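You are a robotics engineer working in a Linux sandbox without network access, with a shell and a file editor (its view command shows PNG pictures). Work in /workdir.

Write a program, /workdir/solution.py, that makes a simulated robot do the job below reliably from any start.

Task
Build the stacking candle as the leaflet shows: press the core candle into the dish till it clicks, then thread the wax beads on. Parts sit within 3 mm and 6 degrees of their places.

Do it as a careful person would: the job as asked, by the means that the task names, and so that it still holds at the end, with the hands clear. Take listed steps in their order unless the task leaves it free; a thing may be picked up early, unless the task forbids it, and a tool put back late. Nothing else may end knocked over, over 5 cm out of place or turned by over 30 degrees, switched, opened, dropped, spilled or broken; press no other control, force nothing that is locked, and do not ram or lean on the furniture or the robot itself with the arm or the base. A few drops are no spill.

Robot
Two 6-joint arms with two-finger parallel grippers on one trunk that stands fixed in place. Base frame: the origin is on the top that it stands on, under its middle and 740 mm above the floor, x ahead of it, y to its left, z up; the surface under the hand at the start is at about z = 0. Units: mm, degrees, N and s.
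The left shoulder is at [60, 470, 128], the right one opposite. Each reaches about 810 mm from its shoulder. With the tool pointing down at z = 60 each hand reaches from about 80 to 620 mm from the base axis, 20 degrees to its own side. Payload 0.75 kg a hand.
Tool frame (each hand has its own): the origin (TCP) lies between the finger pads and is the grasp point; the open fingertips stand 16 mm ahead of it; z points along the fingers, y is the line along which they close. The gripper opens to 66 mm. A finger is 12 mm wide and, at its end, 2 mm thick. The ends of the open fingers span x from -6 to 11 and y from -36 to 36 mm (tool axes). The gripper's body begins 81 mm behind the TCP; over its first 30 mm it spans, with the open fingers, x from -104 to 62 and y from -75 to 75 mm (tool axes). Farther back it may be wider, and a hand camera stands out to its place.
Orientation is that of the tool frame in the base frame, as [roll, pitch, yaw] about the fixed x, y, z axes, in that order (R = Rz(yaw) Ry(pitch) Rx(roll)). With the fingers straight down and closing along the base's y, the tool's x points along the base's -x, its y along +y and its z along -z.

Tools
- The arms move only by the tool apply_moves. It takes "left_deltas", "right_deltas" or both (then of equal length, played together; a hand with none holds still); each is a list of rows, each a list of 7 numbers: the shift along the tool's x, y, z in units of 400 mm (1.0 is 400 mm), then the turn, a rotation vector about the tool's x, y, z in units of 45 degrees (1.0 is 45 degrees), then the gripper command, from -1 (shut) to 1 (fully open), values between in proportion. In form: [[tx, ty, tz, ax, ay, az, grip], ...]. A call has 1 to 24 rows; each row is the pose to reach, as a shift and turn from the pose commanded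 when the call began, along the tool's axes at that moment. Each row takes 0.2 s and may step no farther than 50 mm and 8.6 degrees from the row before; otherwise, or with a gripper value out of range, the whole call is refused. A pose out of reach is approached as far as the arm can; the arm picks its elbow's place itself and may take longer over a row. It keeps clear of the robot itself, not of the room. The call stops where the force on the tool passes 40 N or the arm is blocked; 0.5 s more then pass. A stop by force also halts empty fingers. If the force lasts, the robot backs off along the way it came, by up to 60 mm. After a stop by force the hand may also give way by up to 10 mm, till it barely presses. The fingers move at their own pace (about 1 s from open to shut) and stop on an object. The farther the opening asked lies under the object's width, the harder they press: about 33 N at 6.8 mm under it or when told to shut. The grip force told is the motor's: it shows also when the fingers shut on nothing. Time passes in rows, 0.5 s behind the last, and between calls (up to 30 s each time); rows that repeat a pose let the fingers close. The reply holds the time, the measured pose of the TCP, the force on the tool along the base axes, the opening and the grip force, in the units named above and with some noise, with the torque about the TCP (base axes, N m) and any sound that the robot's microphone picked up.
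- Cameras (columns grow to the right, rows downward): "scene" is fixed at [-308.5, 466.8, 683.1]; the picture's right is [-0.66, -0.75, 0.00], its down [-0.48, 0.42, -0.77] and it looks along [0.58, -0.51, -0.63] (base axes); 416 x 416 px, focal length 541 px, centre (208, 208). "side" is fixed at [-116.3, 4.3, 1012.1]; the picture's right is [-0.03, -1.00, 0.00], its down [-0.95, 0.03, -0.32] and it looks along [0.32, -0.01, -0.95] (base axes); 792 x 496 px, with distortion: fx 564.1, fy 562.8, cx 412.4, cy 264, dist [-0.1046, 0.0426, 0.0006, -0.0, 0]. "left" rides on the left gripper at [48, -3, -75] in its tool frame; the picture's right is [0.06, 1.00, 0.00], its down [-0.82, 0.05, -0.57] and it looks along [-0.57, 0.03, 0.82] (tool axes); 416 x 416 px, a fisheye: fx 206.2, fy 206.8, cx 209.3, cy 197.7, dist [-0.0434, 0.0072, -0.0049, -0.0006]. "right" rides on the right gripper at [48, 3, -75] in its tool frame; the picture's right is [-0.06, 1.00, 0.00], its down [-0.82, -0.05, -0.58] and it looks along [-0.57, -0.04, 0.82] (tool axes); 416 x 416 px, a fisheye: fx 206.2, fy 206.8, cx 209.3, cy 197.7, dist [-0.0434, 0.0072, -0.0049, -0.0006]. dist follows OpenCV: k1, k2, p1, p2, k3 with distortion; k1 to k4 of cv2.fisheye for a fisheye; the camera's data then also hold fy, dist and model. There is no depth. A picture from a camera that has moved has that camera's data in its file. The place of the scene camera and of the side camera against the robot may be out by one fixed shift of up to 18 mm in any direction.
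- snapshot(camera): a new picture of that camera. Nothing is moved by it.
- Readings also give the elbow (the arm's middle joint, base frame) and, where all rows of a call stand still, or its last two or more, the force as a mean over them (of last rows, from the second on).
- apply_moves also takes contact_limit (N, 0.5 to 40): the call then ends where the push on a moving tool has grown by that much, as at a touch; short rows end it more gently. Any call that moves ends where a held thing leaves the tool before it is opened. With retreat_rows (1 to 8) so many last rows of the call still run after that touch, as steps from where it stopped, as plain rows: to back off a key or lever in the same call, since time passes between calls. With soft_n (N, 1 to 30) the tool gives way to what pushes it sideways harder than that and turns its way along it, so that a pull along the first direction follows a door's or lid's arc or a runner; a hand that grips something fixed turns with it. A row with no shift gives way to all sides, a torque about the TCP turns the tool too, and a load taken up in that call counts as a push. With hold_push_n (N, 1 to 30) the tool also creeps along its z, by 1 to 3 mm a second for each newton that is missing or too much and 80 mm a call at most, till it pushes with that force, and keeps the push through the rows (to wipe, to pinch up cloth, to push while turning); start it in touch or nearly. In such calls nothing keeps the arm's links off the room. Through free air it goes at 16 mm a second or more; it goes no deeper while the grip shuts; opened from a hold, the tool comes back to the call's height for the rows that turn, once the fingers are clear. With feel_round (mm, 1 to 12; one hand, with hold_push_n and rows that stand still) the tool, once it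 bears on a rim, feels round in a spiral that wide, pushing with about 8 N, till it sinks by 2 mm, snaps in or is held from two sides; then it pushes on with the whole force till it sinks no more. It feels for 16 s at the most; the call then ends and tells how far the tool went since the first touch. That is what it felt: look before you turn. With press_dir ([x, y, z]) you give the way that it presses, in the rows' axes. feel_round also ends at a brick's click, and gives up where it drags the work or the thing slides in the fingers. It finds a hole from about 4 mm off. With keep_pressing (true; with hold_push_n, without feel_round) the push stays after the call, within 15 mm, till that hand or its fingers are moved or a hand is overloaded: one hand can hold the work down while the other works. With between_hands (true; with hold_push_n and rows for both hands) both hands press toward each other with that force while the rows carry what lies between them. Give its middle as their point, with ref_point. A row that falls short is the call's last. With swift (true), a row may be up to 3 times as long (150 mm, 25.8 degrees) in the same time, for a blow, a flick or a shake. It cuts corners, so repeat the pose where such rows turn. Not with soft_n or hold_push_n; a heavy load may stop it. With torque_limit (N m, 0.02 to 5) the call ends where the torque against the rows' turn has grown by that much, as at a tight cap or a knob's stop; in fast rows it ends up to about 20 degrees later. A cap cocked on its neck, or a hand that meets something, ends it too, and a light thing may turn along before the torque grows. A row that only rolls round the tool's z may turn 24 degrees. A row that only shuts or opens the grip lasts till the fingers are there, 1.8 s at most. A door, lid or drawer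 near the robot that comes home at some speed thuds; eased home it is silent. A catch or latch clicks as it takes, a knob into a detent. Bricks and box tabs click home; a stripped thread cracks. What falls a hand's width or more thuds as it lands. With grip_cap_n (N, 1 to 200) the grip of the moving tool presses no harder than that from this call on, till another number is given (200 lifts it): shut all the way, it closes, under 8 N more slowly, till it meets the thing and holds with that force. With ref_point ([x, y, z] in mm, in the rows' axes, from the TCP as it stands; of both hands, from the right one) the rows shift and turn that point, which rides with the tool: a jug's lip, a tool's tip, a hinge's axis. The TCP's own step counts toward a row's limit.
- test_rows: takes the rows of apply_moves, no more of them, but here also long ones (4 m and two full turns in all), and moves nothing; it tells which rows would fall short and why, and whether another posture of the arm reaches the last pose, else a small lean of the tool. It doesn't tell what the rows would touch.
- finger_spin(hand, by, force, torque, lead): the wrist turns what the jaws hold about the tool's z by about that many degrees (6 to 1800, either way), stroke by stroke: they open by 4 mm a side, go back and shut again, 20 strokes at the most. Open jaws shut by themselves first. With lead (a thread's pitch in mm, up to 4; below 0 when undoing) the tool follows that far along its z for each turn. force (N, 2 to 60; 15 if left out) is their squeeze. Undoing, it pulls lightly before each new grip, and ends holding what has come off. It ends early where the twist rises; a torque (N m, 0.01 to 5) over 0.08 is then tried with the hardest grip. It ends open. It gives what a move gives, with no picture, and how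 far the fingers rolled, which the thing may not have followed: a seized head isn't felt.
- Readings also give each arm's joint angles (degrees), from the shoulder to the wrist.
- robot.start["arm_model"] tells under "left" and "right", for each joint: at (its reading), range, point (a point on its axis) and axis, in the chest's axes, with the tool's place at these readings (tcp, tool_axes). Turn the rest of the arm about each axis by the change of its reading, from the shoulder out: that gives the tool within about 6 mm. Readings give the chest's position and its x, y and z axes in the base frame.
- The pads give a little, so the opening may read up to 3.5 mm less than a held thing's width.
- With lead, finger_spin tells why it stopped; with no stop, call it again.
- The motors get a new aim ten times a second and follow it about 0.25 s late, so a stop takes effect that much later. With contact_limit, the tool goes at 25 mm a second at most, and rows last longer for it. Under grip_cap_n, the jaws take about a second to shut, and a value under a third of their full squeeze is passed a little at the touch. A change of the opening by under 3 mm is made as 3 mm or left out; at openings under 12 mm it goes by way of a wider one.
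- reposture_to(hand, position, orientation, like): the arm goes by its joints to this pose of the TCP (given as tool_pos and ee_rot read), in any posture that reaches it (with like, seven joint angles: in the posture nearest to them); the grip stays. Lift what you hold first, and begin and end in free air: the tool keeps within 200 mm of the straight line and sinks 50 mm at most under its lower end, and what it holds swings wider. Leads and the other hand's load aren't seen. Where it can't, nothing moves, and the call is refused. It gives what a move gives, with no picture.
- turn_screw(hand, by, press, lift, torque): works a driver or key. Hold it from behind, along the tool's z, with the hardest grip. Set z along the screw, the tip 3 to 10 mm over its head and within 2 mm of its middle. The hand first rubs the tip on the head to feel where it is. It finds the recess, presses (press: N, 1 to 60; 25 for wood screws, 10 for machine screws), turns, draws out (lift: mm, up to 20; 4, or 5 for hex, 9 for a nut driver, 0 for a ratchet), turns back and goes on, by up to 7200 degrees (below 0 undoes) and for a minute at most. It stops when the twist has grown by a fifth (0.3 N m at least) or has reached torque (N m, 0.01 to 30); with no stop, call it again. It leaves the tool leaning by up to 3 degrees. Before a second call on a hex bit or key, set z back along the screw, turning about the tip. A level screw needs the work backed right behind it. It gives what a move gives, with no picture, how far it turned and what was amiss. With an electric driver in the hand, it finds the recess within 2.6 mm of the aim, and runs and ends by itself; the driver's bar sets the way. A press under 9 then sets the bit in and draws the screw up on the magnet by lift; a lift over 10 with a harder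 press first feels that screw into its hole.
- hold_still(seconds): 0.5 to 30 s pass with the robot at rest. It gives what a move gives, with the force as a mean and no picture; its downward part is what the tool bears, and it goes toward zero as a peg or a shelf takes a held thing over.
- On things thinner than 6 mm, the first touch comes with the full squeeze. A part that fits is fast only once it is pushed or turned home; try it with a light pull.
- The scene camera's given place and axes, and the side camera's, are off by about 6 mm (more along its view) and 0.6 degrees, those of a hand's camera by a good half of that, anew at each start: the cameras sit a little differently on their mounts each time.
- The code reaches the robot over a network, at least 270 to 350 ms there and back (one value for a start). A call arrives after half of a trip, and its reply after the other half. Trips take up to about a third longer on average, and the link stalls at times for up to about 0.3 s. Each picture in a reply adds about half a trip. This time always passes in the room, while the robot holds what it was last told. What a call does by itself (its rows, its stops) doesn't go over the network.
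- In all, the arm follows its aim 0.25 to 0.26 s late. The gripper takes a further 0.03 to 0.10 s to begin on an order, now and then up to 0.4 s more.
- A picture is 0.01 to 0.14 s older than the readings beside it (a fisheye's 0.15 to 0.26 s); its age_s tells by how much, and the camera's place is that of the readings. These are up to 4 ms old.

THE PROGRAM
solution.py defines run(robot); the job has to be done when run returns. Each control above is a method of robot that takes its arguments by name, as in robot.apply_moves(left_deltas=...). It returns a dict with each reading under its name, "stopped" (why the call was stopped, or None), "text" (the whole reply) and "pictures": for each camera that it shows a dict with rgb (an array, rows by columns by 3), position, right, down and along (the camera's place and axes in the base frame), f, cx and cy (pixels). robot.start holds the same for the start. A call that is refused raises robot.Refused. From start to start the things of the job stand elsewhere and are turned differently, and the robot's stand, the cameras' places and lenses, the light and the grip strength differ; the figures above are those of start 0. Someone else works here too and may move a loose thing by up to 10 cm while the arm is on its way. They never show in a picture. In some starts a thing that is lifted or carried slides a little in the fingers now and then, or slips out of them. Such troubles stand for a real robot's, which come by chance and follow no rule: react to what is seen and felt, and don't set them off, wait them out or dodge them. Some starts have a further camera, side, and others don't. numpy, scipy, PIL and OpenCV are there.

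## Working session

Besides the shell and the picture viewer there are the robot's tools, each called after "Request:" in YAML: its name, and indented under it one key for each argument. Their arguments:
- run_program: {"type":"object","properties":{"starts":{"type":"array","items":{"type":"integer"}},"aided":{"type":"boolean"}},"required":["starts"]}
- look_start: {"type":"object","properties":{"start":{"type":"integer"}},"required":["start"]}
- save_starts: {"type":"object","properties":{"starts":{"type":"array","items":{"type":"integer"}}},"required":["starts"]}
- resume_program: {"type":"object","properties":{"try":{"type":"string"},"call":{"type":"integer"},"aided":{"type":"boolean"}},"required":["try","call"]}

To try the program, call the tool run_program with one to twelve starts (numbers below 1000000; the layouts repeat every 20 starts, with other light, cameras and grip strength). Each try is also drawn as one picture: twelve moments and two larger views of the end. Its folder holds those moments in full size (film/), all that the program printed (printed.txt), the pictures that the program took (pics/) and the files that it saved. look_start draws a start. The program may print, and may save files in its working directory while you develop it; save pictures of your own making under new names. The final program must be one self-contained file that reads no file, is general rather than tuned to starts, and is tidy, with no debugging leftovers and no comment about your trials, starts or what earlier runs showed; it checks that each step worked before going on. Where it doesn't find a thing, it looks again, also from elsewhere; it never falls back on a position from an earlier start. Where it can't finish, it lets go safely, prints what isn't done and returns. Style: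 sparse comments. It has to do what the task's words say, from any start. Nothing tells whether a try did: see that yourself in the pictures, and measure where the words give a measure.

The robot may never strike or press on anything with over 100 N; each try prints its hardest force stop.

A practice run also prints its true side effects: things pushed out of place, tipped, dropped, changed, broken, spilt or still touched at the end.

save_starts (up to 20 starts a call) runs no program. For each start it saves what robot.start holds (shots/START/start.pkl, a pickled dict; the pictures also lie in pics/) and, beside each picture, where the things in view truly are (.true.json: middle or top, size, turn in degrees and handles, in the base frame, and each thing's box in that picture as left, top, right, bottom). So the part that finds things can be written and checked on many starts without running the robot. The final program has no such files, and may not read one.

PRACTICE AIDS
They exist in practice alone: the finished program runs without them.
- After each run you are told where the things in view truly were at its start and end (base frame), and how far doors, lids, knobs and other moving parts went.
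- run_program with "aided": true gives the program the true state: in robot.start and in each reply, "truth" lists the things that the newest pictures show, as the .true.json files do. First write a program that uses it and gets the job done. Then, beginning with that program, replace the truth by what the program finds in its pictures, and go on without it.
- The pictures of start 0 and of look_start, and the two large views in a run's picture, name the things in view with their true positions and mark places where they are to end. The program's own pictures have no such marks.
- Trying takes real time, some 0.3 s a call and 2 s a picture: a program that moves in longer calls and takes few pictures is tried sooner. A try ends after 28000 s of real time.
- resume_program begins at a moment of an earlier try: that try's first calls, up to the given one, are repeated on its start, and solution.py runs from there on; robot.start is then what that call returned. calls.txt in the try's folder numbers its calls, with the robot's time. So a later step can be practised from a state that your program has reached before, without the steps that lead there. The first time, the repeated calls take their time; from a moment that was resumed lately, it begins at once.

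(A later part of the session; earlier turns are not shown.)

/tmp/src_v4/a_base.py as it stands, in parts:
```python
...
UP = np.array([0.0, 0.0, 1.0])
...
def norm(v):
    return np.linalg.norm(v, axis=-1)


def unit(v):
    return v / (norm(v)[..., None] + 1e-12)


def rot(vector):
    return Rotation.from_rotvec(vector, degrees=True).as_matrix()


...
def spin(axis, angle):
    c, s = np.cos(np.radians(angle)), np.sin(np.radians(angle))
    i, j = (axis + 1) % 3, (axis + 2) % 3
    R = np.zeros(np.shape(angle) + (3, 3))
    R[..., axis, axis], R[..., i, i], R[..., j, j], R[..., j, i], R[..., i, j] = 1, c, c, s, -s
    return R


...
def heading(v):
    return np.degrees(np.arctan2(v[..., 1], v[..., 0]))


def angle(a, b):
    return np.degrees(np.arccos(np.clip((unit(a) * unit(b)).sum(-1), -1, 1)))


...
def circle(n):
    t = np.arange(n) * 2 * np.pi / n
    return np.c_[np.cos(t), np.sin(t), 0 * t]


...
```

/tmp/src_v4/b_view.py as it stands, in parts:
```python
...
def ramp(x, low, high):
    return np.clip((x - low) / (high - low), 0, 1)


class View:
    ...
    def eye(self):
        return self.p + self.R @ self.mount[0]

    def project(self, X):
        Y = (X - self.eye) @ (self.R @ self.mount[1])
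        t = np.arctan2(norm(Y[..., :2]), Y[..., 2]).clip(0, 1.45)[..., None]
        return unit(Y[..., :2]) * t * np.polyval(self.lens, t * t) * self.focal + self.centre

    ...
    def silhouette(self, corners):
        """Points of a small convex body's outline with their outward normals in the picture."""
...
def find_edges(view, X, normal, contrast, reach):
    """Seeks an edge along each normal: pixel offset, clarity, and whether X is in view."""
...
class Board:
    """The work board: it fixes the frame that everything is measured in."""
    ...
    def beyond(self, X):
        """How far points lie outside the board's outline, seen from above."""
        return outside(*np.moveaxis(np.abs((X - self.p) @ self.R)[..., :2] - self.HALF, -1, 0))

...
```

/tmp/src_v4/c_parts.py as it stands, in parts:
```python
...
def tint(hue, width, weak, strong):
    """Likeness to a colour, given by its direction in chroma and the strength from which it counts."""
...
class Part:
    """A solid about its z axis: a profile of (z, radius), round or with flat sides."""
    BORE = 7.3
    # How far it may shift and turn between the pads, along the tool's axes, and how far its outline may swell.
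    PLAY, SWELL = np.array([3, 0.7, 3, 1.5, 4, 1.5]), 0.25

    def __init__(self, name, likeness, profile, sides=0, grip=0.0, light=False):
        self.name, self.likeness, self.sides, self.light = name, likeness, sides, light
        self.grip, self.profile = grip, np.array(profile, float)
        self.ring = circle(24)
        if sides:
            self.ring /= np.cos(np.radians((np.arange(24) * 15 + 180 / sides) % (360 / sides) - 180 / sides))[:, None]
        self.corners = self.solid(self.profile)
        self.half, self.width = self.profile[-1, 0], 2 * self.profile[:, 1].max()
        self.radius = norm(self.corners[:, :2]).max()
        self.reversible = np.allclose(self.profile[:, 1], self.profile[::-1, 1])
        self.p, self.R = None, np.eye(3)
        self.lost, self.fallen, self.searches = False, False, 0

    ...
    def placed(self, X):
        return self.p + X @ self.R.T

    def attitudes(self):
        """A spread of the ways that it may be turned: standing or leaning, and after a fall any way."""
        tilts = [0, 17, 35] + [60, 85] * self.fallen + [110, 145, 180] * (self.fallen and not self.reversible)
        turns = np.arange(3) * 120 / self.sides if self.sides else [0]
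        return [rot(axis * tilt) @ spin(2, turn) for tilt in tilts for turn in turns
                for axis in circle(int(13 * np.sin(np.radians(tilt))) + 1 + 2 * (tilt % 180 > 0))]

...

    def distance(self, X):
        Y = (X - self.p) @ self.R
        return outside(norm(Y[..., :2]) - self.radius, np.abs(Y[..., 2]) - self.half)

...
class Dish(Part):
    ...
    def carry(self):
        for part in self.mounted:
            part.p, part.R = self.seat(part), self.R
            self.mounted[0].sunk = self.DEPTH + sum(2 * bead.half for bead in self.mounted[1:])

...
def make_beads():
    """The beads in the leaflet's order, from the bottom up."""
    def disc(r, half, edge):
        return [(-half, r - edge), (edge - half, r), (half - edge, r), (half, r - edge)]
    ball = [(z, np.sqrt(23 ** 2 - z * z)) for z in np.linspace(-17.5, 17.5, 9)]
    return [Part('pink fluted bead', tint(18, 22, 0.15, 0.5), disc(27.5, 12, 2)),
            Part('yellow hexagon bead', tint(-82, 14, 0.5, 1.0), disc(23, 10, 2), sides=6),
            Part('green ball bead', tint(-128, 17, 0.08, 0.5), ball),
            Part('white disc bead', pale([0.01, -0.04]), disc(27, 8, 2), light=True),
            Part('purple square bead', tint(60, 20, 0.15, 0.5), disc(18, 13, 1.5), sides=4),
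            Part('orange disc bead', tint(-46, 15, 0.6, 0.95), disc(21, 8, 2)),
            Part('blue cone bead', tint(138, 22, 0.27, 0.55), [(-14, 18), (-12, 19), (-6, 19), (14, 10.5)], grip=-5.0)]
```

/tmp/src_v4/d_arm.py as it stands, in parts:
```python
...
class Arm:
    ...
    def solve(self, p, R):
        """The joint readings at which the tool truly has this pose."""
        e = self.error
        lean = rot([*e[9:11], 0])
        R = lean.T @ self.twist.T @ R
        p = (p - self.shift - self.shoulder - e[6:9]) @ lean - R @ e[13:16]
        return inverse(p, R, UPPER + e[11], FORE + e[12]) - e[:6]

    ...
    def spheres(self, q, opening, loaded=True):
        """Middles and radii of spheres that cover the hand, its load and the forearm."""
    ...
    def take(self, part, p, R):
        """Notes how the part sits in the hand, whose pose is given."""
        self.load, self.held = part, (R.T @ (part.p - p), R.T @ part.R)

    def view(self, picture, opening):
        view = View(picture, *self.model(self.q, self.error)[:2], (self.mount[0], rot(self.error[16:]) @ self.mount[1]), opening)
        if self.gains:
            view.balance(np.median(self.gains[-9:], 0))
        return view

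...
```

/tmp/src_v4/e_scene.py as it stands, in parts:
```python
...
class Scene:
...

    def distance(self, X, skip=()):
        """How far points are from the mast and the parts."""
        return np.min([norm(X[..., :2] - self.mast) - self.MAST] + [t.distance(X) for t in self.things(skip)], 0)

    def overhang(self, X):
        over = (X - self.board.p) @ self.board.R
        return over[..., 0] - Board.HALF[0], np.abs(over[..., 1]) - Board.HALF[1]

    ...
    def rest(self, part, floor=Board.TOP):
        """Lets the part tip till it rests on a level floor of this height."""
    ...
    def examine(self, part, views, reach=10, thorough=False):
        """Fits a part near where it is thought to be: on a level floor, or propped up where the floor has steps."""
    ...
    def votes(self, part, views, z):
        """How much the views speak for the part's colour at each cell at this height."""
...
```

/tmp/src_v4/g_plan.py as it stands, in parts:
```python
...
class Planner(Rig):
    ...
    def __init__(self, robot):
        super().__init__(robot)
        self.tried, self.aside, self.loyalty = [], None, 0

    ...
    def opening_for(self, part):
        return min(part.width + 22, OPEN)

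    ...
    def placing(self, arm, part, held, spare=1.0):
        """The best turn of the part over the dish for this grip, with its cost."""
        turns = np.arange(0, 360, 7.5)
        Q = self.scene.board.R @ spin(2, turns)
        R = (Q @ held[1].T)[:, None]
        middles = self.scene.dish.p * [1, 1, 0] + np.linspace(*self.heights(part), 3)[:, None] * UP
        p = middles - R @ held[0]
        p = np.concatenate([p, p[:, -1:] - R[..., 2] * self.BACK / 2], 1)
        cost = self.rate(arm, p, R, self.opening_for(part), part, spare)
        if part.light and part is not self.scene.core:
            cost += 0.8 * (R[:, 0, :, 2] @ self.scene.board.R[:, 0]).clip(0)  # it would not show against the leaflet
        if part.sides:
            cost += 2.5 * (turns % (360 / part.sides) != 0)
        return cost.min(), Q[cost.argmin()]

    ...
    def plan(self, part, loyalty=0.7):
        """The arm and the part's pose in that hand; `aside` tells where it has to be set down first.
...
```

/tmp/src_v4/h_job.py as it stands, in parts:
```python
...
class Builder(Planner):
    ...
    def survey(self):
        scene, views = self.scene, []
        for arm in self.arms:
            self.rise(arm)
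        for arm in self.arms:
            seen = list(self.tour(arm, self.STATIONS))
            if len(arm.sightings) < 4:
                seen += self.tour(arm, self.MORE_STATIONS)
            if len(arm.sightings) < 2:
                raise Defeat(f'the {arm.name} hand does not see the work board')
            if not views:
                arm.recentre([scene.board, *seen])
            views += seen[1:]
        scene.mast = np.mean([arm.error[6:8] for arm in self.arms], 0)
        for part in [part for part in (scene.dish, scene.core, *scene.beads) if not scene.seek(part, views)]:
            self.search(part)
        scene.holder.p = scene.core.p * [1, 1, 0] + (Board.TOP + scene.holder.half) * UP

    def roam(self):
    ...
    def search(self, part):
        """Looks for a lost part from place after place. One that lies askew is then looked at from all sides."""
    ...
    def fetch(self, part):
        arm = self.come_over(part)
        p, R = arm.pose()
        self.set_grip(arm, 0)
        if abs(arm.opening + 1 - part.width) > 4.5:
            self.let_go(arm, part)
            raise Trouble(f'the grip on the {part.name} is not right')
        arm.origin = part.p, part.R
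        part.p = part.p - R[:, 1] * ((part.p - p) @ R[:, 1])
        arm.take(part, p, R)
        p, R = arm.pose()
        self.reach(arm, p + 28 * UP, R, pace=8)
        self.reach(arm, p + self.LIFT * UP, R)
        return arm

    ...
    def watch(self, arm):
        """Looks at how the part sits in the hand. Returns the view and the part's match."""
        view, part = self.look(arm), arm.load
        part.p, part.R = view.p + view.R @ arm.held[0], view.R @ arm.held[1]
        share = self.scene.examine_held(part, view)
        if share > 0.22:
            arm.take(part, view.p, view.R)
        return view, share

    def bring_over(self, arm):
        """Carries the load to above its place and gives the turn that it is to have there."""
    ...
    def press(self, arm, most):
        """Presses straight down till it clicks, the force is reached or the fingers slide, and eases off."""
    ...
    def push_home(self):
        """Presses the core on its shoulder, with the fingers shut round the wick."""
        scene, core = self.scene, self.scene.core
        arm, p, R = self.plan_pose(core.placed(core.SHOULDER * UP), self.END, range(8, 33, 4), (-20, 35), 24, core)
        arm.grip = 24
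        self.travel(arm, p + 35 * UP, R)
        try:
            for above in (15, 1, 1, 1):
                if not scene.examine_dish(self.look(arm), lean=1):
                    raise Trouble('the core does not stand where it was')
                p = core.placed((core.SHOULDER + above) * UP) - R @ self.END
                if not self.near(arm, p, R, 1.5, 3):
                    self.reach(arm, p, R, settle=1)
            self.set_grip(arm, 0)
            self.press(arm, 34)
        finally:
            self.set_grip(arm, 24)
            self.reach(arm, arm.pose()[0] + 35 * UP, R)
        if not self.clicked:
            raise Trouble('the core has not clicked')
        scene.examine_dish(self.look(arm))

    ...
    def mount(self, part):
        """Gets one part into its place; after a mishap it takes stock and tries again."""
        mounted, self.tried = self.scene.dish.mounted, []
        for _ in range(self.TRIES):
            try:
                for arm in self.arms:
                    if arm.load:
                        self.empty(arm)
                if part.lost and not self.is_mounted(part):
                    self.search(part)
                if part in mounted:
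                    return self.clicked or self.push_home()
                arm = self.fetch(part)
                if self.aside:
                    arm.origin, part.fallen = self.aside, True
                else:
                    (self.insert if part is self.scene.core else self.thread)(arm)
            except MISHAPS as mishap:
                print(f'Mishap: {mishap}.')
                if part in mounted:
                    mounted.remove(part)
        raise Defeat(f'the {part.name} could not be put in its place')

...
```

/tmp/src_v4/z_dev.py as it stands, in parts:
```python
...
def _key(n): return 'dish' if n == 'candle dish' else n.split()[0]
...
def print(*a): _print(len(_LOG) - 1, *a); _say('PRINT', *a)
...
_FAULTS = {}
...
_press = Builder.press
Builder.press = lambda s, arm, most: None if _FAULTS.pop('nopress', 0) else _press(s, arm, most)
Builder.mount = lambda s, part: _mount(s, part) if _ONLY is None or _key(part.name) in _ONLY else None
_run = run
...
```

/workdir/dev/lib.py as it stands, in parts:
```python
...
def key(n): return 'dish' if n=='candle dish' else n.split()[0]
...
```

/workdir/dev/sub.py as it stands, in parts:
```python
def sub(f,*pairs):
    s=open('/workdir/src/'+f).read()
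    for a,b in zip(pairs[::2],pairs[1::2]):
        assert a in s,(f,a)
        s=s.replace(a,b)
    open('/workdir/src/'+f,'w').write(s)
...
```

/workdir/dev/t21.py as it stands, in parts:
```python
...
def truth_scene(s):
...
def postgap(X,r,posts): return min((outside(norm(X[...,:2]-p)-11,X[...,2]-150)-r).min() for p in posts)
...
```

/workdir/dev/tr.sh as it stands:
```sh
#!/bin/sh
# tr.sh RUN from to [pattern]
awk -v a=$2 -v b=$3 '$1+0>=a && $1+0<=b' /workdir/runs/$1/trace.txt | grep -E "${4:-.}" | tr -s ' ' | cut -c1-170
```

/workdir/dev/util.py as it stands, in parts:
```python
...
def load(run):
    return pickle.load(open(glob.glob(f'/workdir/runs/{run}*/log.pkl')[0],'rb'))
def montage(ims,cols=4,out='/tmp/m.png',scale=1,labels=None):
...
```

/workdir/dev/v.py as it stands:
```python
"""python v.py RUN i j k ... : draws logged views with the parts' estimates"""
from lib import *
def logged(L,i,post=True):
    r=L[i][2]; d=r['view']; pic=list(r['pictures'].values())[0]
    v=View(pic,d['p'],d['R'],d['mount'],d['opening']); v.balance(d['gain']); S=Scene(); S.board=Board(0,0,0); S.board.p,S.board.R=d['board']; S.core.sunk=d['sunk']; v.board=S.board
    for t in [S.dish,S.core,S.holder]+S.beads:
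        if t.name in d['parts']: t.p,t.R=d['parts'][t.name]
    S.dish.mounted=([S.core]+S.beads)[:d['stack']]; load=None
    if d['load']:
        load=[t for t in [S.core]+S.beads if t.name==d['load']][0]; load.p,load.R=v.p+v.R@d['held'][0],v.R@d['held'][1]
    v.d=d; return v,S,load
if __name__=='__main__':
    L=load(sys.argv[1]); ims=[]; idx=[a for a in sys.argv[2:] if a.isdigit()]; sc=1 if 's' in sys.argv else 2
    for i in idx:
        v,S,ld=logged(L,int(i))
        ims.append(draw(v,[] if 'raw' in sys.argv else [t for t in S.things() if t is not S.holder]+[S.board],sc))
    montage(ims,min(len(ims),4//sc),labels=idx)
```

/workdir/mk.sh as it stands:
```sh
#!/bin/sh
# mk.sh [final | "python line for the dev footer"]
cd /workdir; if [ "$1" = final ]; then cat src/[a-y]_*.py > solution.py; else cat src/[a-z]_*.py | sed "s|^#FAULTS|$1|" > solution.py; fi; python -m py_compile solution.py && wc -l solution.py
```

```bash
cd /workdir/dev; python - <<'E'
from sub import *
sub('c_parts.py','''    def __init__(self, name, likeness, profile, sides=0, grip=0.0, light=False):
        self.name, self.likeness, self.sides, self.light = name, likeness, sides, light
''','''    def __init__(self, name, likeness, profile, sides=0, flutes=0, grip=0.0, light=False):
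        self.name, self.likeness, self.sides, self.flutes, self.light = name, likeness, sides, flutes, light
''','round or with flat sides."""','round, fluted or with flat sides."""',
'''    def distance(self, X):
        Y = (X - self.p) @ self.R
''','''    def find_flutes(self, view):
        """Turns the part about its axis till the waves in its outline put a groove on its x axis."""
        X, normal = view.silhouette(self.placed(self.corners))
        offset, clarity, _ = find_edges(view, X, normal, self.contrast, 4)
        dent = (ndimage.median_filter(offset, 5, mode='wrap') - offset).clip(-1.5, 1.5) * clarity
        wave = dent @ np.exp(1j * self.flutes * np.radians(heading((X - self.p) @ self.R)))
        if abs(wave) > 8:
            self.R = self.R @ spin(2, np.angle(wave, deg=True) / self.flutes)

    def distance(self, X):
        Y = (X - self.p) @ self.R
''','disc(27.5, 12, 2))','disc(27.5, 12, 2), flutes=16)')
sub('g_plan.py','''        if part.sides:
            cost += 2.5 * (turns % (360 / part.sides) != 0)
''','''        if part.sides or part.flutes:
            cost += 2.5 * (turns % (360 / (part.sides or part.flutes)) != 0)
''')
sub('h_job.py','''        if share > 0.22:
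            arm.take(part, view.p, view.R)
''','''        if share > 0.22:
            if part.flutes:
                part.find_flutes(view)
            arm.take(part, view.p, view.R)
''')
E
cd ..; ./mk.sh ""; cat > dev/chk.py <<'E'
"""end check of aided runs: chk.py prefix"""
from lib import *
Z=dict(core=125.5,pink=53,yellow=75,green=102.5,white=128,purple=149,orange=170,blue=192); N=dict(pink=16,yellow=6,purple=4)
for d in sorted(glob.glob(f'/workdir/runs/{sys.argv[1]}*')):
    L=pickle.load(open(d+'/log.pkl','rb')); T={}
    for n,k,r in L:
        for t in r.get('truth',[]): T[key(t['name'])]=t
    D=T['dish']; off=max(norm(np.array(T[k]['centre'])-[*D['centre'][:2],Z[k]]) for k in Z)
    print(d.split('/')[-1],'off %.1f'%off,'tilt',[T[k]['tilt'] for k in Z],'yaw',[round((T[k]['yaw']-D['yaw']+180/n)%(360/n)-180/n,1) for k,n in N.items()])
E
cd dev; python chk.py 023; python chk.py 019
```

```text
1731 solution.py
023_start201 off 1.5 tilt [0, 0, 0, 0, 0, 0, 0, 0] yaw [-6.0, 0.0, 0.0]
023_start203 off 1.4 tilt [0, 0, 0, 0, 0, 0, 0, 0] yaw [-5.5, 0.0, 1.0]
023_start205 off 1.4 tilt [0, 0, 0, 0, 0, 0, 0, 0] yaw [3.0, 1.0, 0.0]
023_start207 off 1.1 tilt [0, 0, 0, 180, 0, 0, 0, 0] yaw [-3.5, 0.0, 0.0]
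023_start210 off 1.1 tilt [0, 0, 0, 0, 0, 0, 0, 0] yaw [7.5, 0.0, 0.0]
023_start217 off 1.5 tilt [0, 0, 0, 0, 0, 0, 0, 0] yaw [11.0, 1.0, 0.0]
023_start218 off 1.4 tilt [0, 0, 0, 0, 0, 0, 0, 0] yaw [8.0, -3.0, 0.0]
023_start219 off 1.5 tilt [0, 0, 0, 0, 0, 0, 0, 0] yaw [7.0, -2.0, 0.0]
019_start113 off 1.5 tilt [0, 0, 0, 0, 0, 0, 0, 0] yaw [-5.5, 0.0, -1.0]
019_start114 off 1.1 tilt [0, 0, 0, 0, 0, 0, 0, 0] yaw [9.0, 1.0, 0.0]
019_start115 off 1.1 tilt [0, 0, 0, 0, 0, 0, 0, 0] yaw [-8.0, 1.0, 0.0]
019_start116 off 1.1 tilt [0, 0, 0, 0, 0, 0, 0, 0] yaw [-9.5, 0.0, 0.0]
```

```bash
cd /workdir; python - <<'E'
import json,glob
for s in range(20):
    T={}
    for f in glob.glob(f'/workdir/shots/{s}/pics/*.true.json'):
        for t in json.load(open(f))['things']: T[t['name']]=t
    o=[(n[:6],t['tilt'],t['centre']) for n,t in T.items() if 'bead' in n and t['tilt']>45]
    if o: print(s,o)
E
cat > dev/t33.py <<'E'
from v import *
ims=[];lab=[]
for run in ('023_start207','023_start205'):
    L=load(run)
    idx=[int(l[:4]) for l in open(f'/workdir/runs/{run}/trace.txt') if ' examine green' in l or 'update green' in l or 'held green' in l][:4]
    for i in idx:
        v,S,ld=logged(L,i); b=S.beads[2]; c=v.project(b.p).astype(int)
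        im=v.rgb.clip(0,255).astype('u1')[max(c[1]-70,0):c[1]+70,max(c[0]-70,0):c[0]+70]
        ims.append(cv2.resize(im,None,fx=1.8,fy=1.8,interpolation=cv2.INTER_CUBIC)); lab.append(i)
montage(ims,4,labels=lab)
E
cd dev; python t33.py
```

```text
7 [('green ', 180, [15.0, -187.0, 18.0])]
```

View /tmp/m.png

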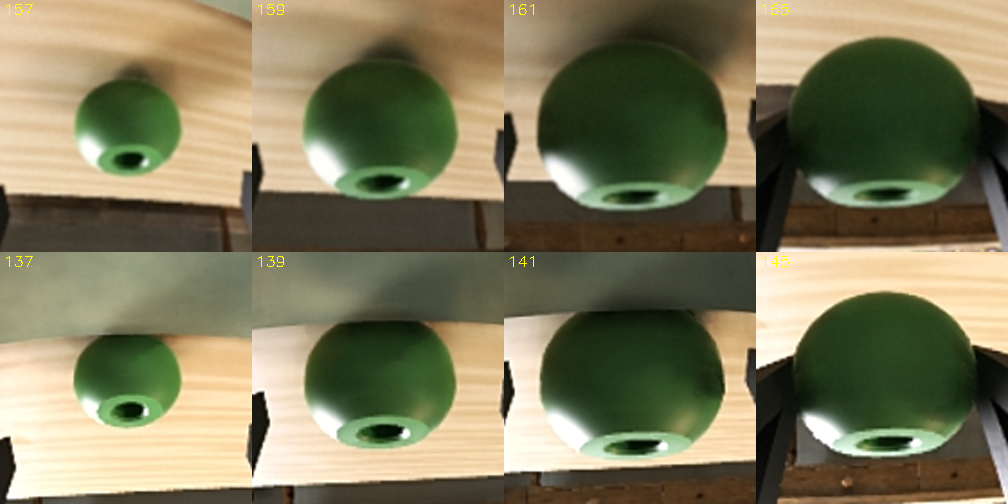

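```bash
cd /workdir/dev; cat > t34.py <<'E'
from v import *
import re
for d in sorted(glob.glob('/workdir/runs/02[3]*')+glob.glob('/workdir/runs/01[89]*')):
    run=d.split('/')[-1]; L=load(run); o=run
    for l in open(d+'/trace.txt'):
        if 'update green' not in l: continue
        i=int(l[:4]); true=re.search(r'tilt \d+/(\d+)',l).group(1); o+=f' | true {true}:'
        for fallen in (False,True):
            v,S,ld=logged(L,i); b=S.beads[2]; b.fallen=fallen; t0=time.time()
            s=S.examine(b,[v],thorough=True); o+=f' {angle(b.R[:,2],UP):.0f} {s:.2f}'
    print(o,round(time.time()-t0,1))
E
python t34.py
```

```text
Traceback (most recent call last):
  File "/workdir/dev/t34.py", line 11, in <module>
    print(o,round(time.time()-t0,1))
                              ^^
NameError: name 't0' is not defined
```

```bash
cd /workdir/dev; sed -i 's/^import re$/import re; t0=0/' t34.py; python t34.py
```

```text
018_start101 1798593606.9
018_start102 | true 0: 0 0.79 0 0.79 0.4
018_start104 | true 0: 0 0.81 0 0.81 0.4
018_start106 | true 0: 0 0.78 0 0.78 1.0
018_start107 | true 180: 0 0.64 0 0.64 0.4
018_start108 | true 0: 0 0.79 0 0.79 0.4
018_start109 | true 0: 0 0.84 0 0.84 0.4
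018_start110 | true 0: 0 0.89 0 0.89 1.0
018_start111 | true 0: 0 0.78 0 0.78 1.0
018_start112 | true 0: 0 0.81 0 0.81 0.4
019_start113 | true 0: 0 0.84 0 0.84 0.4
019_start114 | true 0: 0 0.68 0 0.68 0.4
019_start115 | true 18: 22 0.93 22 0.93 1.0
019_start116 | true 0: 0 0.83 0 0.83 0.9
023_start201 | true 0: 0 0.80 0 0.80 0.9
023_start203 | true 0: 0 0.75 0 0.75 0.4
023_start205 | true 0: 0 0.78 0 0.78 0.9
023_start207 | true 180: 0 0.66 0 0.66 0.4
023_start210 | true 0: 0 0.90 0 0.90 1.0
023_start217 | true 0: 0 0.88 0 0.88 0.9
023_start218 | true 0: 0 0.81 0 0.81 0.9
023_start219 | true 15: 17 0.94 17 0.94 0.9
```

```bash
cd /workdir/dev; python - <<'E'
from sub import *
sub('c_parts.py','''    return [Part('pink fluted bead', tint(18, 22, 0.15, 0.5), disc(27.5, 12, 2), flutes=16),''','''    return [Part('pink fluted bead', tint(18, 22, 0.15, 0.5), disc(27.5, 12, 2), flutes=16),''',
'''tint(-128, 17, 0.08, 0.5), ball),''','''tint(-128, 17, 0.08, 0.5), ball, tumbled=True),''',
'''grip=0.0, light=False):''','''grip=0.0, light=False, tumbled=False):''',
'''self.lost, self.fallen, self.searches = False, False, 0''','''self.lost, self.tumbled, self.searches = False, tumbled, 0''',
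'''standing or leaning, and after a fall any way."""''','''standing or leaning, and if it has tumbled, any way."""''')
sub('h_job.py','''                print(f'Mishap: {mishap}.')
''','''                print(f'Mishap: {mishap}.')
                part.fallen = True
''','''        scene.holder.p = scene.core.p * [1, 1, 0] + (Board.TOP + scene.holder.half) * UP
''','''        scene.place_holder()
''','''        arm.origin = part.p, part.R
''','''        arm.origin = part.p, part.R
        if part is self.scene.core and part.standing:
            self.scene.place_holder()
''')
sub('e_scene.py','''    def distance(self, X, skip=()):
''','''    def place_holder(self):
        """The holder is where the core stands."""
        self.holder.p = np.r_[self.core.p[:2], Board.TOP + self.holder.half]

    def distance(self, X, skip=()):
''')
sub('z_dev.py','''Builder.press = lambda s, arm, most: None if _FAULTS.pop('nopress', 0) else _press(s, arm, most)
''','''def _press2(s, arm, most):
    if _FAULTS.pop('nopress', 0): return
    _press(s, arm, most)
    if _FAULTS.get('noclick'): _FAULTS['noclick'] -= 1; s.clicked = False
    elif 'noclick' in _FAULTS: s.clicked = True
Builder.press = _press2
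''')
E
sed -i 's/\.fallen/.tumbled/g' ../src/*.py t29.py; grep -n "tumbled" ../src/*.py | cut -c1-150; for d in ../runs/01[89]* ../runs/023*; do grep -A1 "HEARD snap" $d/trace.txt | tail -1 | sed 's/.*F \[//; s/\].*//' | awk '{printf "%s ", $3}'; done; echo; timeout 500 python t25.py 023 2>&1 | tail -12 | cut -c1-200; cd ..; ./mk.sh "_FAULTS = {'noclick': 2}; _ONLY = ['core','pink']"
```

```text
../src/c_parts.py:33:    def __init__(self, name, likeness, profile, sides=0, flutes=0, grip=0.0, light=False, tumbled=False):
../src/c_parts.py:44:        self.lost, self.tumbled, self.searches = False, tumbled, 0
../src/c_parts.py:57:        """A spread of the ways that it may be turned: standing or leaning, and if it has tumbled, any way."""
../src/c_parts.py:58:        tilts = [0, 17, 35] + [60, 85] * self.tumbled + [110, 145, 180] * (self.tumbled and not self.reversible)
../src/c_parts.py:207:            Part('green ball bead', tint(-128, 17, 0.08, 0.5), ball, tumbled=True),
../src/e_scene.py:118:            if turn and fits[0][0] > 0.56 and part.sides + part.tumbled == 0:
../src/e_scene.py:178:            for z in (22, 42) if part.tumbled else (22,):
../src/e_scene.py:182:        yield shaft * (self.board.beyond(self.cells) < 100 * part.tumbled), Board.TOP + part.half, np.eye(3)
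../src/e_scene.py:183:        for z in (12, 26) if part.tumbled else ():
../src/h_job.py:56:        part.tumbled, views = part is not self.scene.dish, []
../src/h_job.py:65:        if part.tumbled and part.R[2, 2] < 0.999:
../src/h_job.py:318:                    arm.origin, part.tumbled = self.aside, True
../src/h_job.py:323:                part.tumbled = True
10.7 15.4 17.1 12.1 11.5 9.5 17.5 16.9 13.4 17. 14.4 17.9 10. 12.7 16. 12.3 14.3 14. 12.6 15.5 13. 
start201  dis 0.5 cor 1.4 pin 0.7 yel 0.7 gre 1.1 whi 0.4 pur 0.2 ora 0.7(33/33) blu 0.8
start203  dis 0.2 cor 0.9 pin 2.5(13/16) yel 0.9(21/21) gre 0.8 whi 3.1(17/17) pur 1.2 ora 0.5 blu 0.5
start205  dis 0.7 cor 2.0 pin 2.0 yel 1.8(20/14) gre 2.0 whi 1.9 pur 2.3 ora 1.3 blu 2.7
start207  dis 0.4 cor 1.1 pin 3.0(14/15) yel 0.4 gre 1.3 whi 0.9 pur 0.6 ora 0.6 blu 1.0
start210  dis 0.8 cor 1.3 pin 1.3 yel 2.1 gre 2.0 whi 2.1 pur 0.6 ora 2.1 blu 1.5
start217  dis 0.5 cor 0.7 pin 0.6 yel 1.1 gre 0.7 whi 0.8 pur 1.9 ora 1.5 blu 1.0(26/24)
start218  dis 0.5 cor 1.7 pin 1.6(21/21) yel 1.1 gre 0.9 whi 1.7 pur 1.5(27/29) ora 0.5 blu 0.6
start219  dis 0.4 cor 0.6 pin 1.2 yel 0.6 gre 2.0(19/15) whi 1.4(18/16) pur 0.5 ora 2.9(16/22) blu 1.5(40/37)
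1743 solution.py
```

Request:
run_program:
  starts: [222,227]
  aided: true

```text
start 222: the program ran to its end; ended at 342 s after 181 calls; force stops 0; side effects: none; picture: runs/024_start222/film.png
truly, at the start (base frame, mm): candle dish middle [355.0, -31.0, 26.0], turned -90.0 degrees; pink fluted bead middle [482.0, -313.0, 21.0], turned 103.0 degrees; yellow hexagon bead middle [432.0, 196.0, 21.0], turned 37.0 degrees; green ball bead middle [453.0, -141.0, 29.0], turned -71.0 degrees; white disc bead middle [197.0, 149.0, 14.0], turned -21.0 degrees; purple square bead middle [323.0, -221.0, 24.0], turned -161.0 degrees; orange disc bead middle [380.0, 292.0, 8.0], turned -56.0 degrees; blue cone bead middle [190.0, -198.0, 14.0], turned -18.0 degrees; core candle middle [425.0, 99.0, 113.0], turned -90.0 degrees; stacking candle work board middle [355.0, -31.0, 17.0], turned -90.0 degrees; stacking candle leaflet middle [630.0, -29.0, 133.0], turned -90.0 degrees; grooved post middle [338.0, -395.0, 81.0], turned -90.0 degrees; grooved post middle [398.0, -395.0, 81.0], turned -90.0 degrees; grooved post middle [278.0, -395.0, 81.0], turned -90.0 degrees; grooved post middle [458.0, -395.0, 81.0], turned -90.0 degrees
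truly, at the end (base frame, mm): candle dish middle [355.0, -32.0, 26.0], turned -90.0 degrees; pink fluted bead middle [355.0, -32.0, 53.0], turned -92.0 degrees; yellow hexagon bead middle [432.0, 196.0, 21.0], turned 37.0 degrees; green ball bead middle [453.0, -142.0, 29.0], turned -71.0 degrees; white disc bead middle [197.0, 149.0, 14.0], turned -21.0 degrees; purple square bead middle [323.0, -221.0, 24.0], turned -161.0 degrees; orange disc bead middle [380.0, 292.0, 8.0], turned -56.0 degrees; blue cone bead middle [190.0, -198.0, 14.0], turned -18.0 degrees; core candle middle [355.0, -32.0, 126.0], turned -129.0 degrees; grooved post middle [338.0, -395.0, 81.0], turned -90.0 degrees; grooved post middle [278.0, -395.0, 81.0], turned -90.0 degrees; grooved post middle [398.0, -395.0, 81.0], turned -90.0 degrees; grooved post middle [458.0, -395.0, 81.0], turned -90.0 degrees; beeswax candle middle [283.0, -480.0, 43.0], turned -90.0 degrees; lantern roof middle [418.0, -520.0, 40.0], turned -90.0 degrees; candle cup middle [283.0, -570.0, 24.0], turned -90.0 degrees
106 Mishap: the core has not clicked.
181 Not in place: yellow hexagon bead, green ball bead, white disc bead, purple square bead, orange disc bead, blue cone bead.
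181 calls 182 cpu 12

start 227: the program ran to its end; ended at 431 s after 245 calls; force stops 2, the hardest at 41 N; side effects: none; picture: runs/024_start227/film.png
truly, at the start (base frame, mm): candle dish middle [238.0, -12.0, 26.0], turned -94.0 degrees; pink fluted bead middle [377.0, -296.0, 18.0], turned 126.0 degrees; yellow hexagon bead middle [104.0, 69.0, 21.0], turned -170.0 degrees; green ball bead middle [15.0, -187.0, 18.0], turned 28.0 degrees; white disc bead middle [302.0, 235.0, 19.0], turned -83.0 degrees; purple square bead middle [97.0, -72.0, 24.0], turned -29.0 degrees; orange disc bead middle [174.0, 158.0, 19.0], turned -144.0 degrees; blue cone bead middle [352.0, 68.0, 25.0], turned 72.0 degrees; core candle middle [317.0, 112.0, 113.0], turned -94.0 degrees; stacking candle work board middle [238.0, -12.0, 17.0], turned -94.0 degrees; stacking candle leaflet middle [551.0, -69.0, 133.0], turned -94.0 degrees; grooved post middle [288.0, -395.0, 81.0], turned -90.0 degrees; grooved post middle [348.0, -395.0, 81.0], turned -90.0 degrees; grooved post middle [228.0, -395.0, 81.0], turned -90.0 degrees; grooved post middle [408.0, -395.0, 81.0], turned -90.0 degrees
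truly, at the end (base frame, mm): candle dish middle [238.0, -12.0, 26.0], turned -94.0 degrees; pink fluted bead middle [237.0, -12.0, 53.0], turned -92.0 degrees; yellow hexagon bead middle [104.0, 69.0, 21.0], turned -170.0 degrees; green ball bead middle [15.0, -187.0, 18.0], turned 28.0 degrees; white disc bead middle [302.0, 235.0, 19.0], turned -83.0 degrees; purple square bead middle [97.0, -72.0, 24.0], turned -29.0 degrees; orange disc bead middle [174.0, 158.0, 19.0], turned -144.0 degrees; blue cone bead middle [352.0, 68.0, 25.0], turned 72.0 degrees; core candle middle [238.0, -12.0, 126.0], turned 143.0 degrees; grooved post middle [348.0, -395.0, 81.0], turned -90.0 degrees; grooved post middle [288.0, -395.0, 81.0], turned -90.0 degrees; grooved post middle [408.0, -395.0, 81.0], turned -90.0 degrees; grooved post middle [228.0, -395.0, 81.0], turned -90.0 degrees; beeswax candle middle [233.0, -480.0, 43.0], turned -90.0 degrees; lantern roof middle [368.0, -520.0, 40.0], turned -90.0 degrees; candle cup middle [233.0, -570.0, 24.0], turned -90.0 degrees
98 Mishap: the right arm was stopped: stopped in row 3 (right hand): the force on the tool passed its limit at 41 N (the readings are from after the stop); the commanded pose is now the measured one.
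133 Mishap: the core has not clicked.
161 Mishap: the right arm was stopped: stopped in row 3 (right hand): the force on the tool passed its limit at 40 N (the readings are from after the stop); the commanded pose is now the measured one.
245 Not in place: yellow hexagon bead, green ball bead, white disc bead, purple square bead, orange disc bead, blue cone bead.
245 calls 246 cpu 17
```

```bash
cd /workdir; dev/tr.sh 024_start227 60 205 'press|seat|grip|STOP' | cut -c1-75 | awk 'NR%2==0 || /STOP|grip|seat/' | head -70
```

```text
 61 press [230.6 -18.2 154.1] F [-1.7 1.5 -2.1] 10.50 40.3
 62 grip 34.00 34.60
 64 seat core c True 0.88 101.53 [238. -13. 126.]
 81 grip 0 0.50
 82 press [233.3 -15.5 237.9] F [-0.9 0.5 10.4] 0.50 8.3
 84 press [233.1 -15.6 237.7] F [ 0.9 5.2 18.3] 0.50 9.3
 86 press [233.1 -15.8 237.5] F [-2.8 -3.4 11.6] 0.50 8.8
 88 press [233.2 -15.9 237.3] F [-1.2 -0.5 20.5] 0.50 8.7
 90 press [233. -16.3 237.3] F [-2.2 -2.8 19.4] 0.50 8.7
 92 press [233. -15.8 237.2] F [ 0.8 3.4 32.4] 0.50 8.8
 94 press [233. -16.1 237. ] F [-2.1 -3.1 29.2] 0.50 8.7
 96 STOP stopped in row 3 (right hand): the force on the tool passed its li
 97 grip 24 23.50
 99 seat core c True 0.96 37.47 [238. -12. 126.]
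 103 press [232.6 -16.4 249.8] F [ 5.8 11.4 5.9] 23.50 7.8
 106 press [232.9 -16.9 237.6] F [ 5.9 12.1 5.2] 23.50 8.2
 110 press [231. -17.2 237.6] F [ 0.4 0.3 -1.5] 0.50 8.2
 110 grip 0 0.50
 111 press [231.4 -16.9 237.5] F [5.4 9.2 3. ] 0.50 8.3
 113 press [231.1 -17.5 237.5] F [1.4 1.9 0. ] 0.50 9.1
 115 press [230.7 -18.6 237.7] F [0.7 0.3 1.8] 0.50 8.8
 117 press [230.4 -18.7 237.5] F [-2.3 -5.7 0. ] 0.50 8.6
 119 press [231. -17.4 236.9] F [ 0.4 -2.7 9. ] 0.50 8.6
 121 press [231. -16.9 236.8] F [ 2.8 2.5 20.7] 0.50 8.8
 123 press [231. -16.9 236.6] F [ 2. -0.3 20.8] 0.50 8.8
 125 press [231. -17. 236.6] F [ 4.9 7.4 32.1] 0.50 8.9
 127 press [230.9 -17.3 236.4] F [ 1.1 1.6 28.4] 0.50 8.8
 129 press [230.8 -17.6 236.3] F [-1.5 -6. 23.4] 0.50 8.6
 131 press [230.8 -17.7 237.1] F [-1. -1.4 -0.2] 0.50 8.7
 132 grip 24 23.50
 134 seat core c True 0.97 41.58 [237. -13. 126.]
 146 grip 0 0.50
 147 press [231.5 -17.5 237.2] F [ 2.3 3.5 12.6] 0.50 7.9
 149 press [231.5 -17.3 237. ] F [ 1.8 4.6 17.7] 0.50 8.8
 151 press [231.3 -17.7 236.9] F [-0.9 -2.1 12.3] 0.50 8.8
 153 press [231.1 -18.2 236.8] F [-3.5 -6.7 11.6] 0.50 8.3
 155 press [231.2 -17.5 236.4] F [ 1.4 3.6 28.9] 0.50 8.3
 157 press [231.3 -17.6 236.3] F [ 1.9 2.3 31.2] 0.50 8.5
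 159 STOP stopped in row 3 (right hand): the force on the tool passed its l
 160 grip 24 23.50
 162 seat core c True 0.94 39.60 [237. -13. 126.]
 166 press [233.6 -17.8 251.6] F [ 4.8 11.8 5.1] 23.50 8.2
 169 press [234.3 -17.7 236.7] F [ 4.5 11.6 4.4] 23.50 8.2
 172 press [234.6 -18.5 241. ] F [-1.6 -1.9 -4.3] 23.50 8.6
 175 press [232.6 -19. 234.7] F [ 5.5 11.3 4.8] 23.50 7.7
 177 press [231. -19.3 237.5] F [ 0.2 -1. -4.7] 0.50 7.8
 177 grip 0 0.50
 178 press [231. -18.9 237.4] F [2.8 9.8 4.1] 0.50 7.9
 180 press [230.8 -19.1 237.3] F [5. 9.9 8.8] 0.50 8.6
 182 press [230.7 -19.6 237.3] F [0.3 5.9 4.3] 0.50 8.7
 184 press [229.8 -21. 237.4] F [-2.7 -5.2 0.3] 0.50 8.1
 186 press [230.3 -19.7 236.7] F [-0.6 0. 9.8] 0.50 8.3
 188 press [230.5 -19.6 236.6] F [-3.5 -5.4 9. ] 0.50 8.3
 190 press [230.7 -19.6 236.6] F [-4.5 -7.3 11.4] 0.50 8.3
 192 press [230.9 -19.1 236.3] F [-0.8 2.5 28.8] 0.50 8.4
 194 press [230.8 -19.2 236.2] F [-3.5 -3.1 22.8] 0.50 8.5
 196 press [230.9 -19.1 236.1] F [-1.3 1.3 33.1] 0.50 8.4
 198 press [231. -19.2 235.9] F [-3.1 -1.9 34.9] 0.50 8.3
 200 grip 24 23.50
```

```bash
cd /workdir; for r in 019_start116 017_start45 017_start0 018_start106 018_start109; do echo $r; grep -B3 -A3 MOVED runs/$r/trace.txt | grep -E "MOVED|plan|look|seek|update" | tr -s ' ' | cut -c1-110 | head -8; done
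```

```text
019_start116
 109 plan yellow right [3.5 0. 9.5] tilt 40
 110 MOVED yellow [195.0, 196.0, 21.0] [232.0, 149.0, 21.0] 0
 111 look r ok [191.1 139.4 86. ] az 93 t 40 shift [-0. 0.1 -0.1]
 111 seek yellow True [0.81] [223. 143.3 21.1] err [0.9 0. 0.1] tilt 0/0 true [232. 149. 21.]
 111 update yellow True err [0.9 0. 0.1] tilt 0/0 true [232. 149. 21.]
017_start45
017_start0
018_start106
018_start109
 263 look l NOLOC [280.3 89.4 28.7] az -14 t 40 shift [ 0.3 0.3 -0.2]
 264 MOVED orange [283.0, 71.0, 19.0] [284.0, 75.0, 19.0] 0
```

```bash
cd /workdir/dev; python - <<'E'
from sub import *
sub('h_job.py','self.press(arm, 34)','self.press(arm, 32)')
sub('z_dev.py','''Builder.press = _press2
''','''Builder.press = _press2
_fetch = Builder.fetch
def _fetch2(s, part):
    o = _FAULTS.pop('off' + _key(part.name), None)
    if o: part.p = part.p + [*o, 0]
    return _fetch(s, part)
Builder.fetch = _fetch2
''')
E
cd ..; ./mk.sh "_FAULTS = {'offcore': (-60, 70), 'offwhite': (-70, -60)}; _ONLY = ['core','white']"
```

```text
1749 solution.py
```

Request:
run_program:
  starts: [224,231]
  aided: true

```text
start 224: the program ran to its end; ended at 226 s after 103 calls; force stops 0; side effects: none; picture: runs/025_start224/film.png
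truly, at the start (base frame, mm): candle dish middle [284.0, 12.0, 26.0], turned -84.0 degrees; pink fluted bead middle [275.0, -155.0, 23.0], turned 27.0 degrees; yellow hexagon bead middle [136.0, -199.0, 10.0], turned -72.0 degrees; green ball bead middle [395.0, -126.0, 29.0], turned -118.0 degrees; white disc bead middle [300.0, 258.0, 19.0], turned -74.0 degrees; purple square bead middle [285.0, -228.0, 24.0], turned 99.0 degrees; orange disc bead middle [149.0, 55.0, 19.0], turned -127.0 degrees; blue cone bead middle [177.0, -57.0, 25.0], turned -112.0 degrees; core candle middle [339.0, 149.0, 113.0], turned -84.0 degrees; stacking candle work board middle [284.0, 12.0, 17.0], turned -84.0 degrees; stacking candle leaflet middle [578.0, -15.0, 133.0], turned -89.0 degrees; grooved post middle [348.0, -395.0, 81.0], turned -90.0 degrees; grooved post middle [288.0, -395.0, 81.0], turned -90.0 degrees; grooved post middle [408.0, -395.0, 81.0], turned -90.0 degrees; grooved post middle [228.0, -395.0, 81.0], turned -90.0 degrees
truly, at the end (base frame, mm): candle dish middle [284.0, 12.0, 26.0], turned -84.0 degrees; pink fluted bead middle [275.0, -155.0, 23.0], turned 27.0 degrees; yellow hexagon bead middle [136.0, -199.0, 10.0], turned -72.0 degrees; green ball bead middle [395.0, -126.0, 29.0], turned -118.0 degrees; white disc bead middle [284.0, 13.0, 49.0], turned 139.0 degrees; purple square bead middle [285.0, -228.0, 24.0], turned 99.0 degrees; orange disc bead middle [149.0, 55.0, 19.0], turned -127.0 degrees; blue cone bead middle [177.0, -57.0, 25.0], turned -112.0 degrees; core candle middle [284.0, 12.0, 126.0], turned 144.0 degrees; grooved post middle [348.0, -395.0, 81.0], turned -90.0 degrees; grooved post middle [288.0, -395.0, 81.0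], turned -90.0 degrees; grooved post middle [408.0, -395.0, 81.0], turned -90.0 degrees; grooved post middle [228.0, -395.0, 81.0], turned -90.0 degrees; beeswax candle middle [233.0, -480.0, 43.0], turned -90.0 degrees; lantern roof middle [368.0, -520.0, 40.0], turned -90.0 degrees; candle cup middle [233.0, -570.0, 24.0], turned -90.0 degrees
103 Not in place: pink fluted bead, yellow hexagon bead, green ball bead, purple square bead, orange disc bead, blue cone bead.
103 calls 104 cpu 14

start 231: the program ran to its end; ended at 209 s after 99 calls; force stops 0; side effects: none; picture: runs/025_start231/film.png
truly, at the start (base frame, mm): candle dish middle [303.0, 27.0, 26.0], turned -92.0 degrees; pink fluted bead middle [334.0, -176.0, 23.0], turned 48.0 degrees; yellow hexagon bead middle [438.0, 304.0, 19.0], turned 46.0 degrees; green ball bead middle [140.0, 39.0, 18.0], turned 163.0 degrees; white disc bead middle [341.0, 299.0, 19.0], turned 140.0 degrees; purple square bead middle [137.0, -213.0, 20.0], turned -71.0 degrees; orange disc bead middle [192.0, 290.0, 19.0], turned 116.0 degrees; blue cone bead middle [164.0, -150.0, 25.0], turned 167.0 degrees; core candle middle [379.0, 154.0, 113.0], turned -92.0 degrees; grooved post middle [408.0, -395.0, 81.0], turned -90.0 degrees; grooved post middle [348.0, -395.0, 81.0], turned -90.0 degrees; grooved post middle [288.0, -395.0, 81.0], turned -90.0 degrees; lantern roof middle [368.0, -520.0, 40.0], turned -90.0 degrees; grooved post middle [228.0, -395.0, 81.0], turned -90.0 degrees; beeswax candle middle [233.0, -480.0, 43.0], turned -90.0 degrees; candle cup middle [233.0, -570.0, 24.0], turned -90.0 degrees
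truly, at the end (base frame, mm): candle dish middle [303.0, 27.0, 26.0], turned -92.0 degrees; pink fluted bead middle [334.0, -176.0, 23.0], turned 48.0 degrees; yellow hexagon bead middle [439.0, 304.0, 19.0], turned 46.0 degrees; green ball bead middle [140.0, 39.0, 18.0], turned 163.0 degrees; white disc bead middle [303.0, 27.0, 49.0], turned -14.0 degrees; purple square bead middle [137.0, -213.0, 19.0], turned -71.0 degrees; orange disc bead middle [192.0, 290.0, 19.0], turned 116.0 degrees; blue cone bead middle [164.0, -150.0, 25.0], turned 167.0 degrees; core candle middle [303.0, 27.0, 126.0], turned -149.0 degrees; grooved post middle [348.0, -395.0, 81.0], turned -90.0 degrees; grooved post middle [288.0, -395.0, 81.0], turned -90.0 degrees; grooved post middle [408.0, -395.0, 81.0], turned -90.0 degrees; grooved post middle [228.0, -395.0, 81.0], turned -90.0 degrees; beeswax candle middle [233.0, -480.0, 43.0], turned -90.0 degrees; lantern roof middle [368.0, -520.0, 40.0], turned -90.0 degrees; candle cup middle [233.0, -570.0, 24.0], turned -90.0 degrees
99 Not in place: pink fluted bead, yellow hexagon bead, green ball bead, purple square bead, orange disc bead, blue cone bead.
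99 calls 100 cpu 16
```

```bash
cd /workdir/dev; cat > t35.py <<'E'
"""post risk"""
from t21 import *
rel=[];gaps=[]
for s in range(20):
    P,posts=truth_scene(s); S=P.scene
    rel+=[((b.p-S.board.p)@S.board.R)[:2] for b in S.beads]
    gaps.append(S.overhang(np.c_[posts,np.zeros(4)])[1].min()-11)
rel=np.array(rel); print('post surface beside',np.sort(gaps).round()); r=rel[rel[:,1]<-200]; print(r[np.argsort(r[:,1])].round().T)
rng=np.random.default_rng(0); G=[]
for s in range(20):
    P,posts=truth_scene(s); S=P.scene; S.dish.mounted=[S.core]; S.dish.carry()
    for b in S.beads: b.p=None
    for rep in range(8):
        b=S.beads[rng.choice([0,1,2,4,6])]; y=rng.uniform(-300,-230)
        b.p=S.board.p+S.board.R@[rng.uniform(-150,160),y,0]; b.R=spin(2,rng.uniform(0,360)); be=S.board.beyond(b.p)
        if be>0 and be<b.radius:
            n=unit(S.board.beyond(b.p+np.eye(3))-S.board.beyond(b.p-np.eye(3))); b.R=rot(np.cross(UP,n)*20)@b.R; b.p[2]=-(b.corners@b.R[2]).min()
        else: S.rest(b,11*(be<0))
        try:
            arm,held=P.plan(b); R=b.R@held[1].T; p=b.p-R@held[0]; q=arm.solve(np.array([p,p-75*R[:,2],p+60*UP]),R); X,rr=arm.spheres(q,P.opening_for(b))
            G.append((postgap(X,rr,posts),y,bool(P.aside),postgap(b.p[None],np.zeros(1),posts)))
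        except Trouble: G.append((np.nan,y,0,0))
        b.p=None
G=np.array(G); print(len(G),'none',np.isnan(G[:,0]).sum(),'aside',G[:,2].sum()); print(G[np.argsort(G[:,0])][:20].round().T)
E
timeout 550 python t35.py
```

```text
post surface beside [ 51.  52.  52.  57.  57.  58.  67.  68.  75.  76.  78.  83.  91.  92.  94. 113. 116. 132. 134. 142.]
[[  22.  -53.  -46.  -50.   29.  147.  -36.  137.  110.  127.  158.   81.   63.   77.  163. -130.  123. -111. -101. -154. -158.  -24.   21.   38.]
 [-297. -296. -293. -292. -291. -290. -290. -288. -284. -282. -273. -266. -265. -264. -264. -263. -253. -251. -250. -246. -246. -239. -203. -202.]]
160 none 0 aside 2.0
[[ -10.   -8.   -8.   -3.   -2.   -2.   -1.    0.    1.    2.    3.    3.    4.    4.    5.    6.    6.    7.    9.    9.]
 [-286. -300. -299. -289. -276. -290. -287. -299. -287. -292. -284. -281. -287. -289. -285. -284. -266. -266. -278. -291.]
 [   0.    0.    0.    0.    0.    0.    0.    0.    0.    0.    0.    0.    0.    0.    0.    0.    0.    0.    0.    0.]
 [  46.   38.   38.   55.   67.   60.   51.   62.   46.   61.   66.   52.   49.   70.   51.   48.  102.   61.   67.   60.]]
```

```bash
cd /workdir/dev; cat > t36.py <<'E'
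from v import *
def survey(run):
    L=load(run); first=min(int(l[:4]) for l in open(f'/workdir/runs/{run}/trace.txt') if ' seek ' in l)
    idx=[i for i in range(first+1) if 'view' in L[i][2]]; idx=idx[1:5]+idx[6:]
    V=[logged(L,i) for i in idx]; S=V[-1][1]; T={}; posts=set()
    for n,k,r in L[:first]:
        for t in r.get('truth',[]):
            T[key(t['name'])]=t
            if 'post' in t['name']: posts.add(tuple(t['centre']))
    b=Board(*T['dish']['centre'][:2],T['dish']['yaw']+90); B=V[-1][0].board
    posts=B.p+(np.array(sorted(posts))-b.p)@b.R@B.R.T
    views=[]
    for v,s,_ in V:
        M=B.R@v.board.R.T; v.p,v.R=B.p+M@(v.p-v.board.p),M@v.R; views.append(v)
    return S,views,posts
if __name__=='__main__':
  ims=[]
  class D: likeness=staticmethod(lambda rgb: ramp(rgb.max(-1),150,100))
  for run in ('023_start201','023_start210','019_start114','023_start218','018_start106','018_start110'):
    S,views,posts=survey(run)
    c=np.min([S.votes(D,views,z) for z in range(60,141,20)],0)
    im=cv2.resize((c[:,:110]*255).astype('u1'),None,fx=2,fy=2,interpolation=0)[...,None].repeat(3,2)
    for p in posts: cv2.circle(im,(int((p[1]+560)/2),int((p[0]+60)/2)),6,(255,0,0),1)
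    ims.append(im); ims.append(cv2.resize(views[-1].rgb.clip(0,255).astype('u1'),(220,220)))
    print(run,[c[int((p[0]+60)/4+.5),int((p[1]+560)/4+.5)].round(2) for p in posts])
  montage(ims,6)
E
python t36.py
```

```text
023_start201 [np.float64(0.46), np.float64(0.74), np.float64(0.7), np.float64(0.74)]
023_start210 [np.float64(0.23), np.float64(0.65), np.float64(0.62), np.float64(0.54)]
019_start114 [np.float64(0.37), np.float64(0.5), np.float64(0.37), np.float64(0.91)]
023_start218 [np.float64(0.35), np.float64(0.09), np.float64(0.85), np.float64(0.7)]
018_start106 [np.float64(0.33), np.float64(0.38), np.float64(0.37), np.float64(0.66)]
018_start110 [np.float64(0.68), np.float64(0.66), np.float64(0.89), np.float64(0.54)]
```

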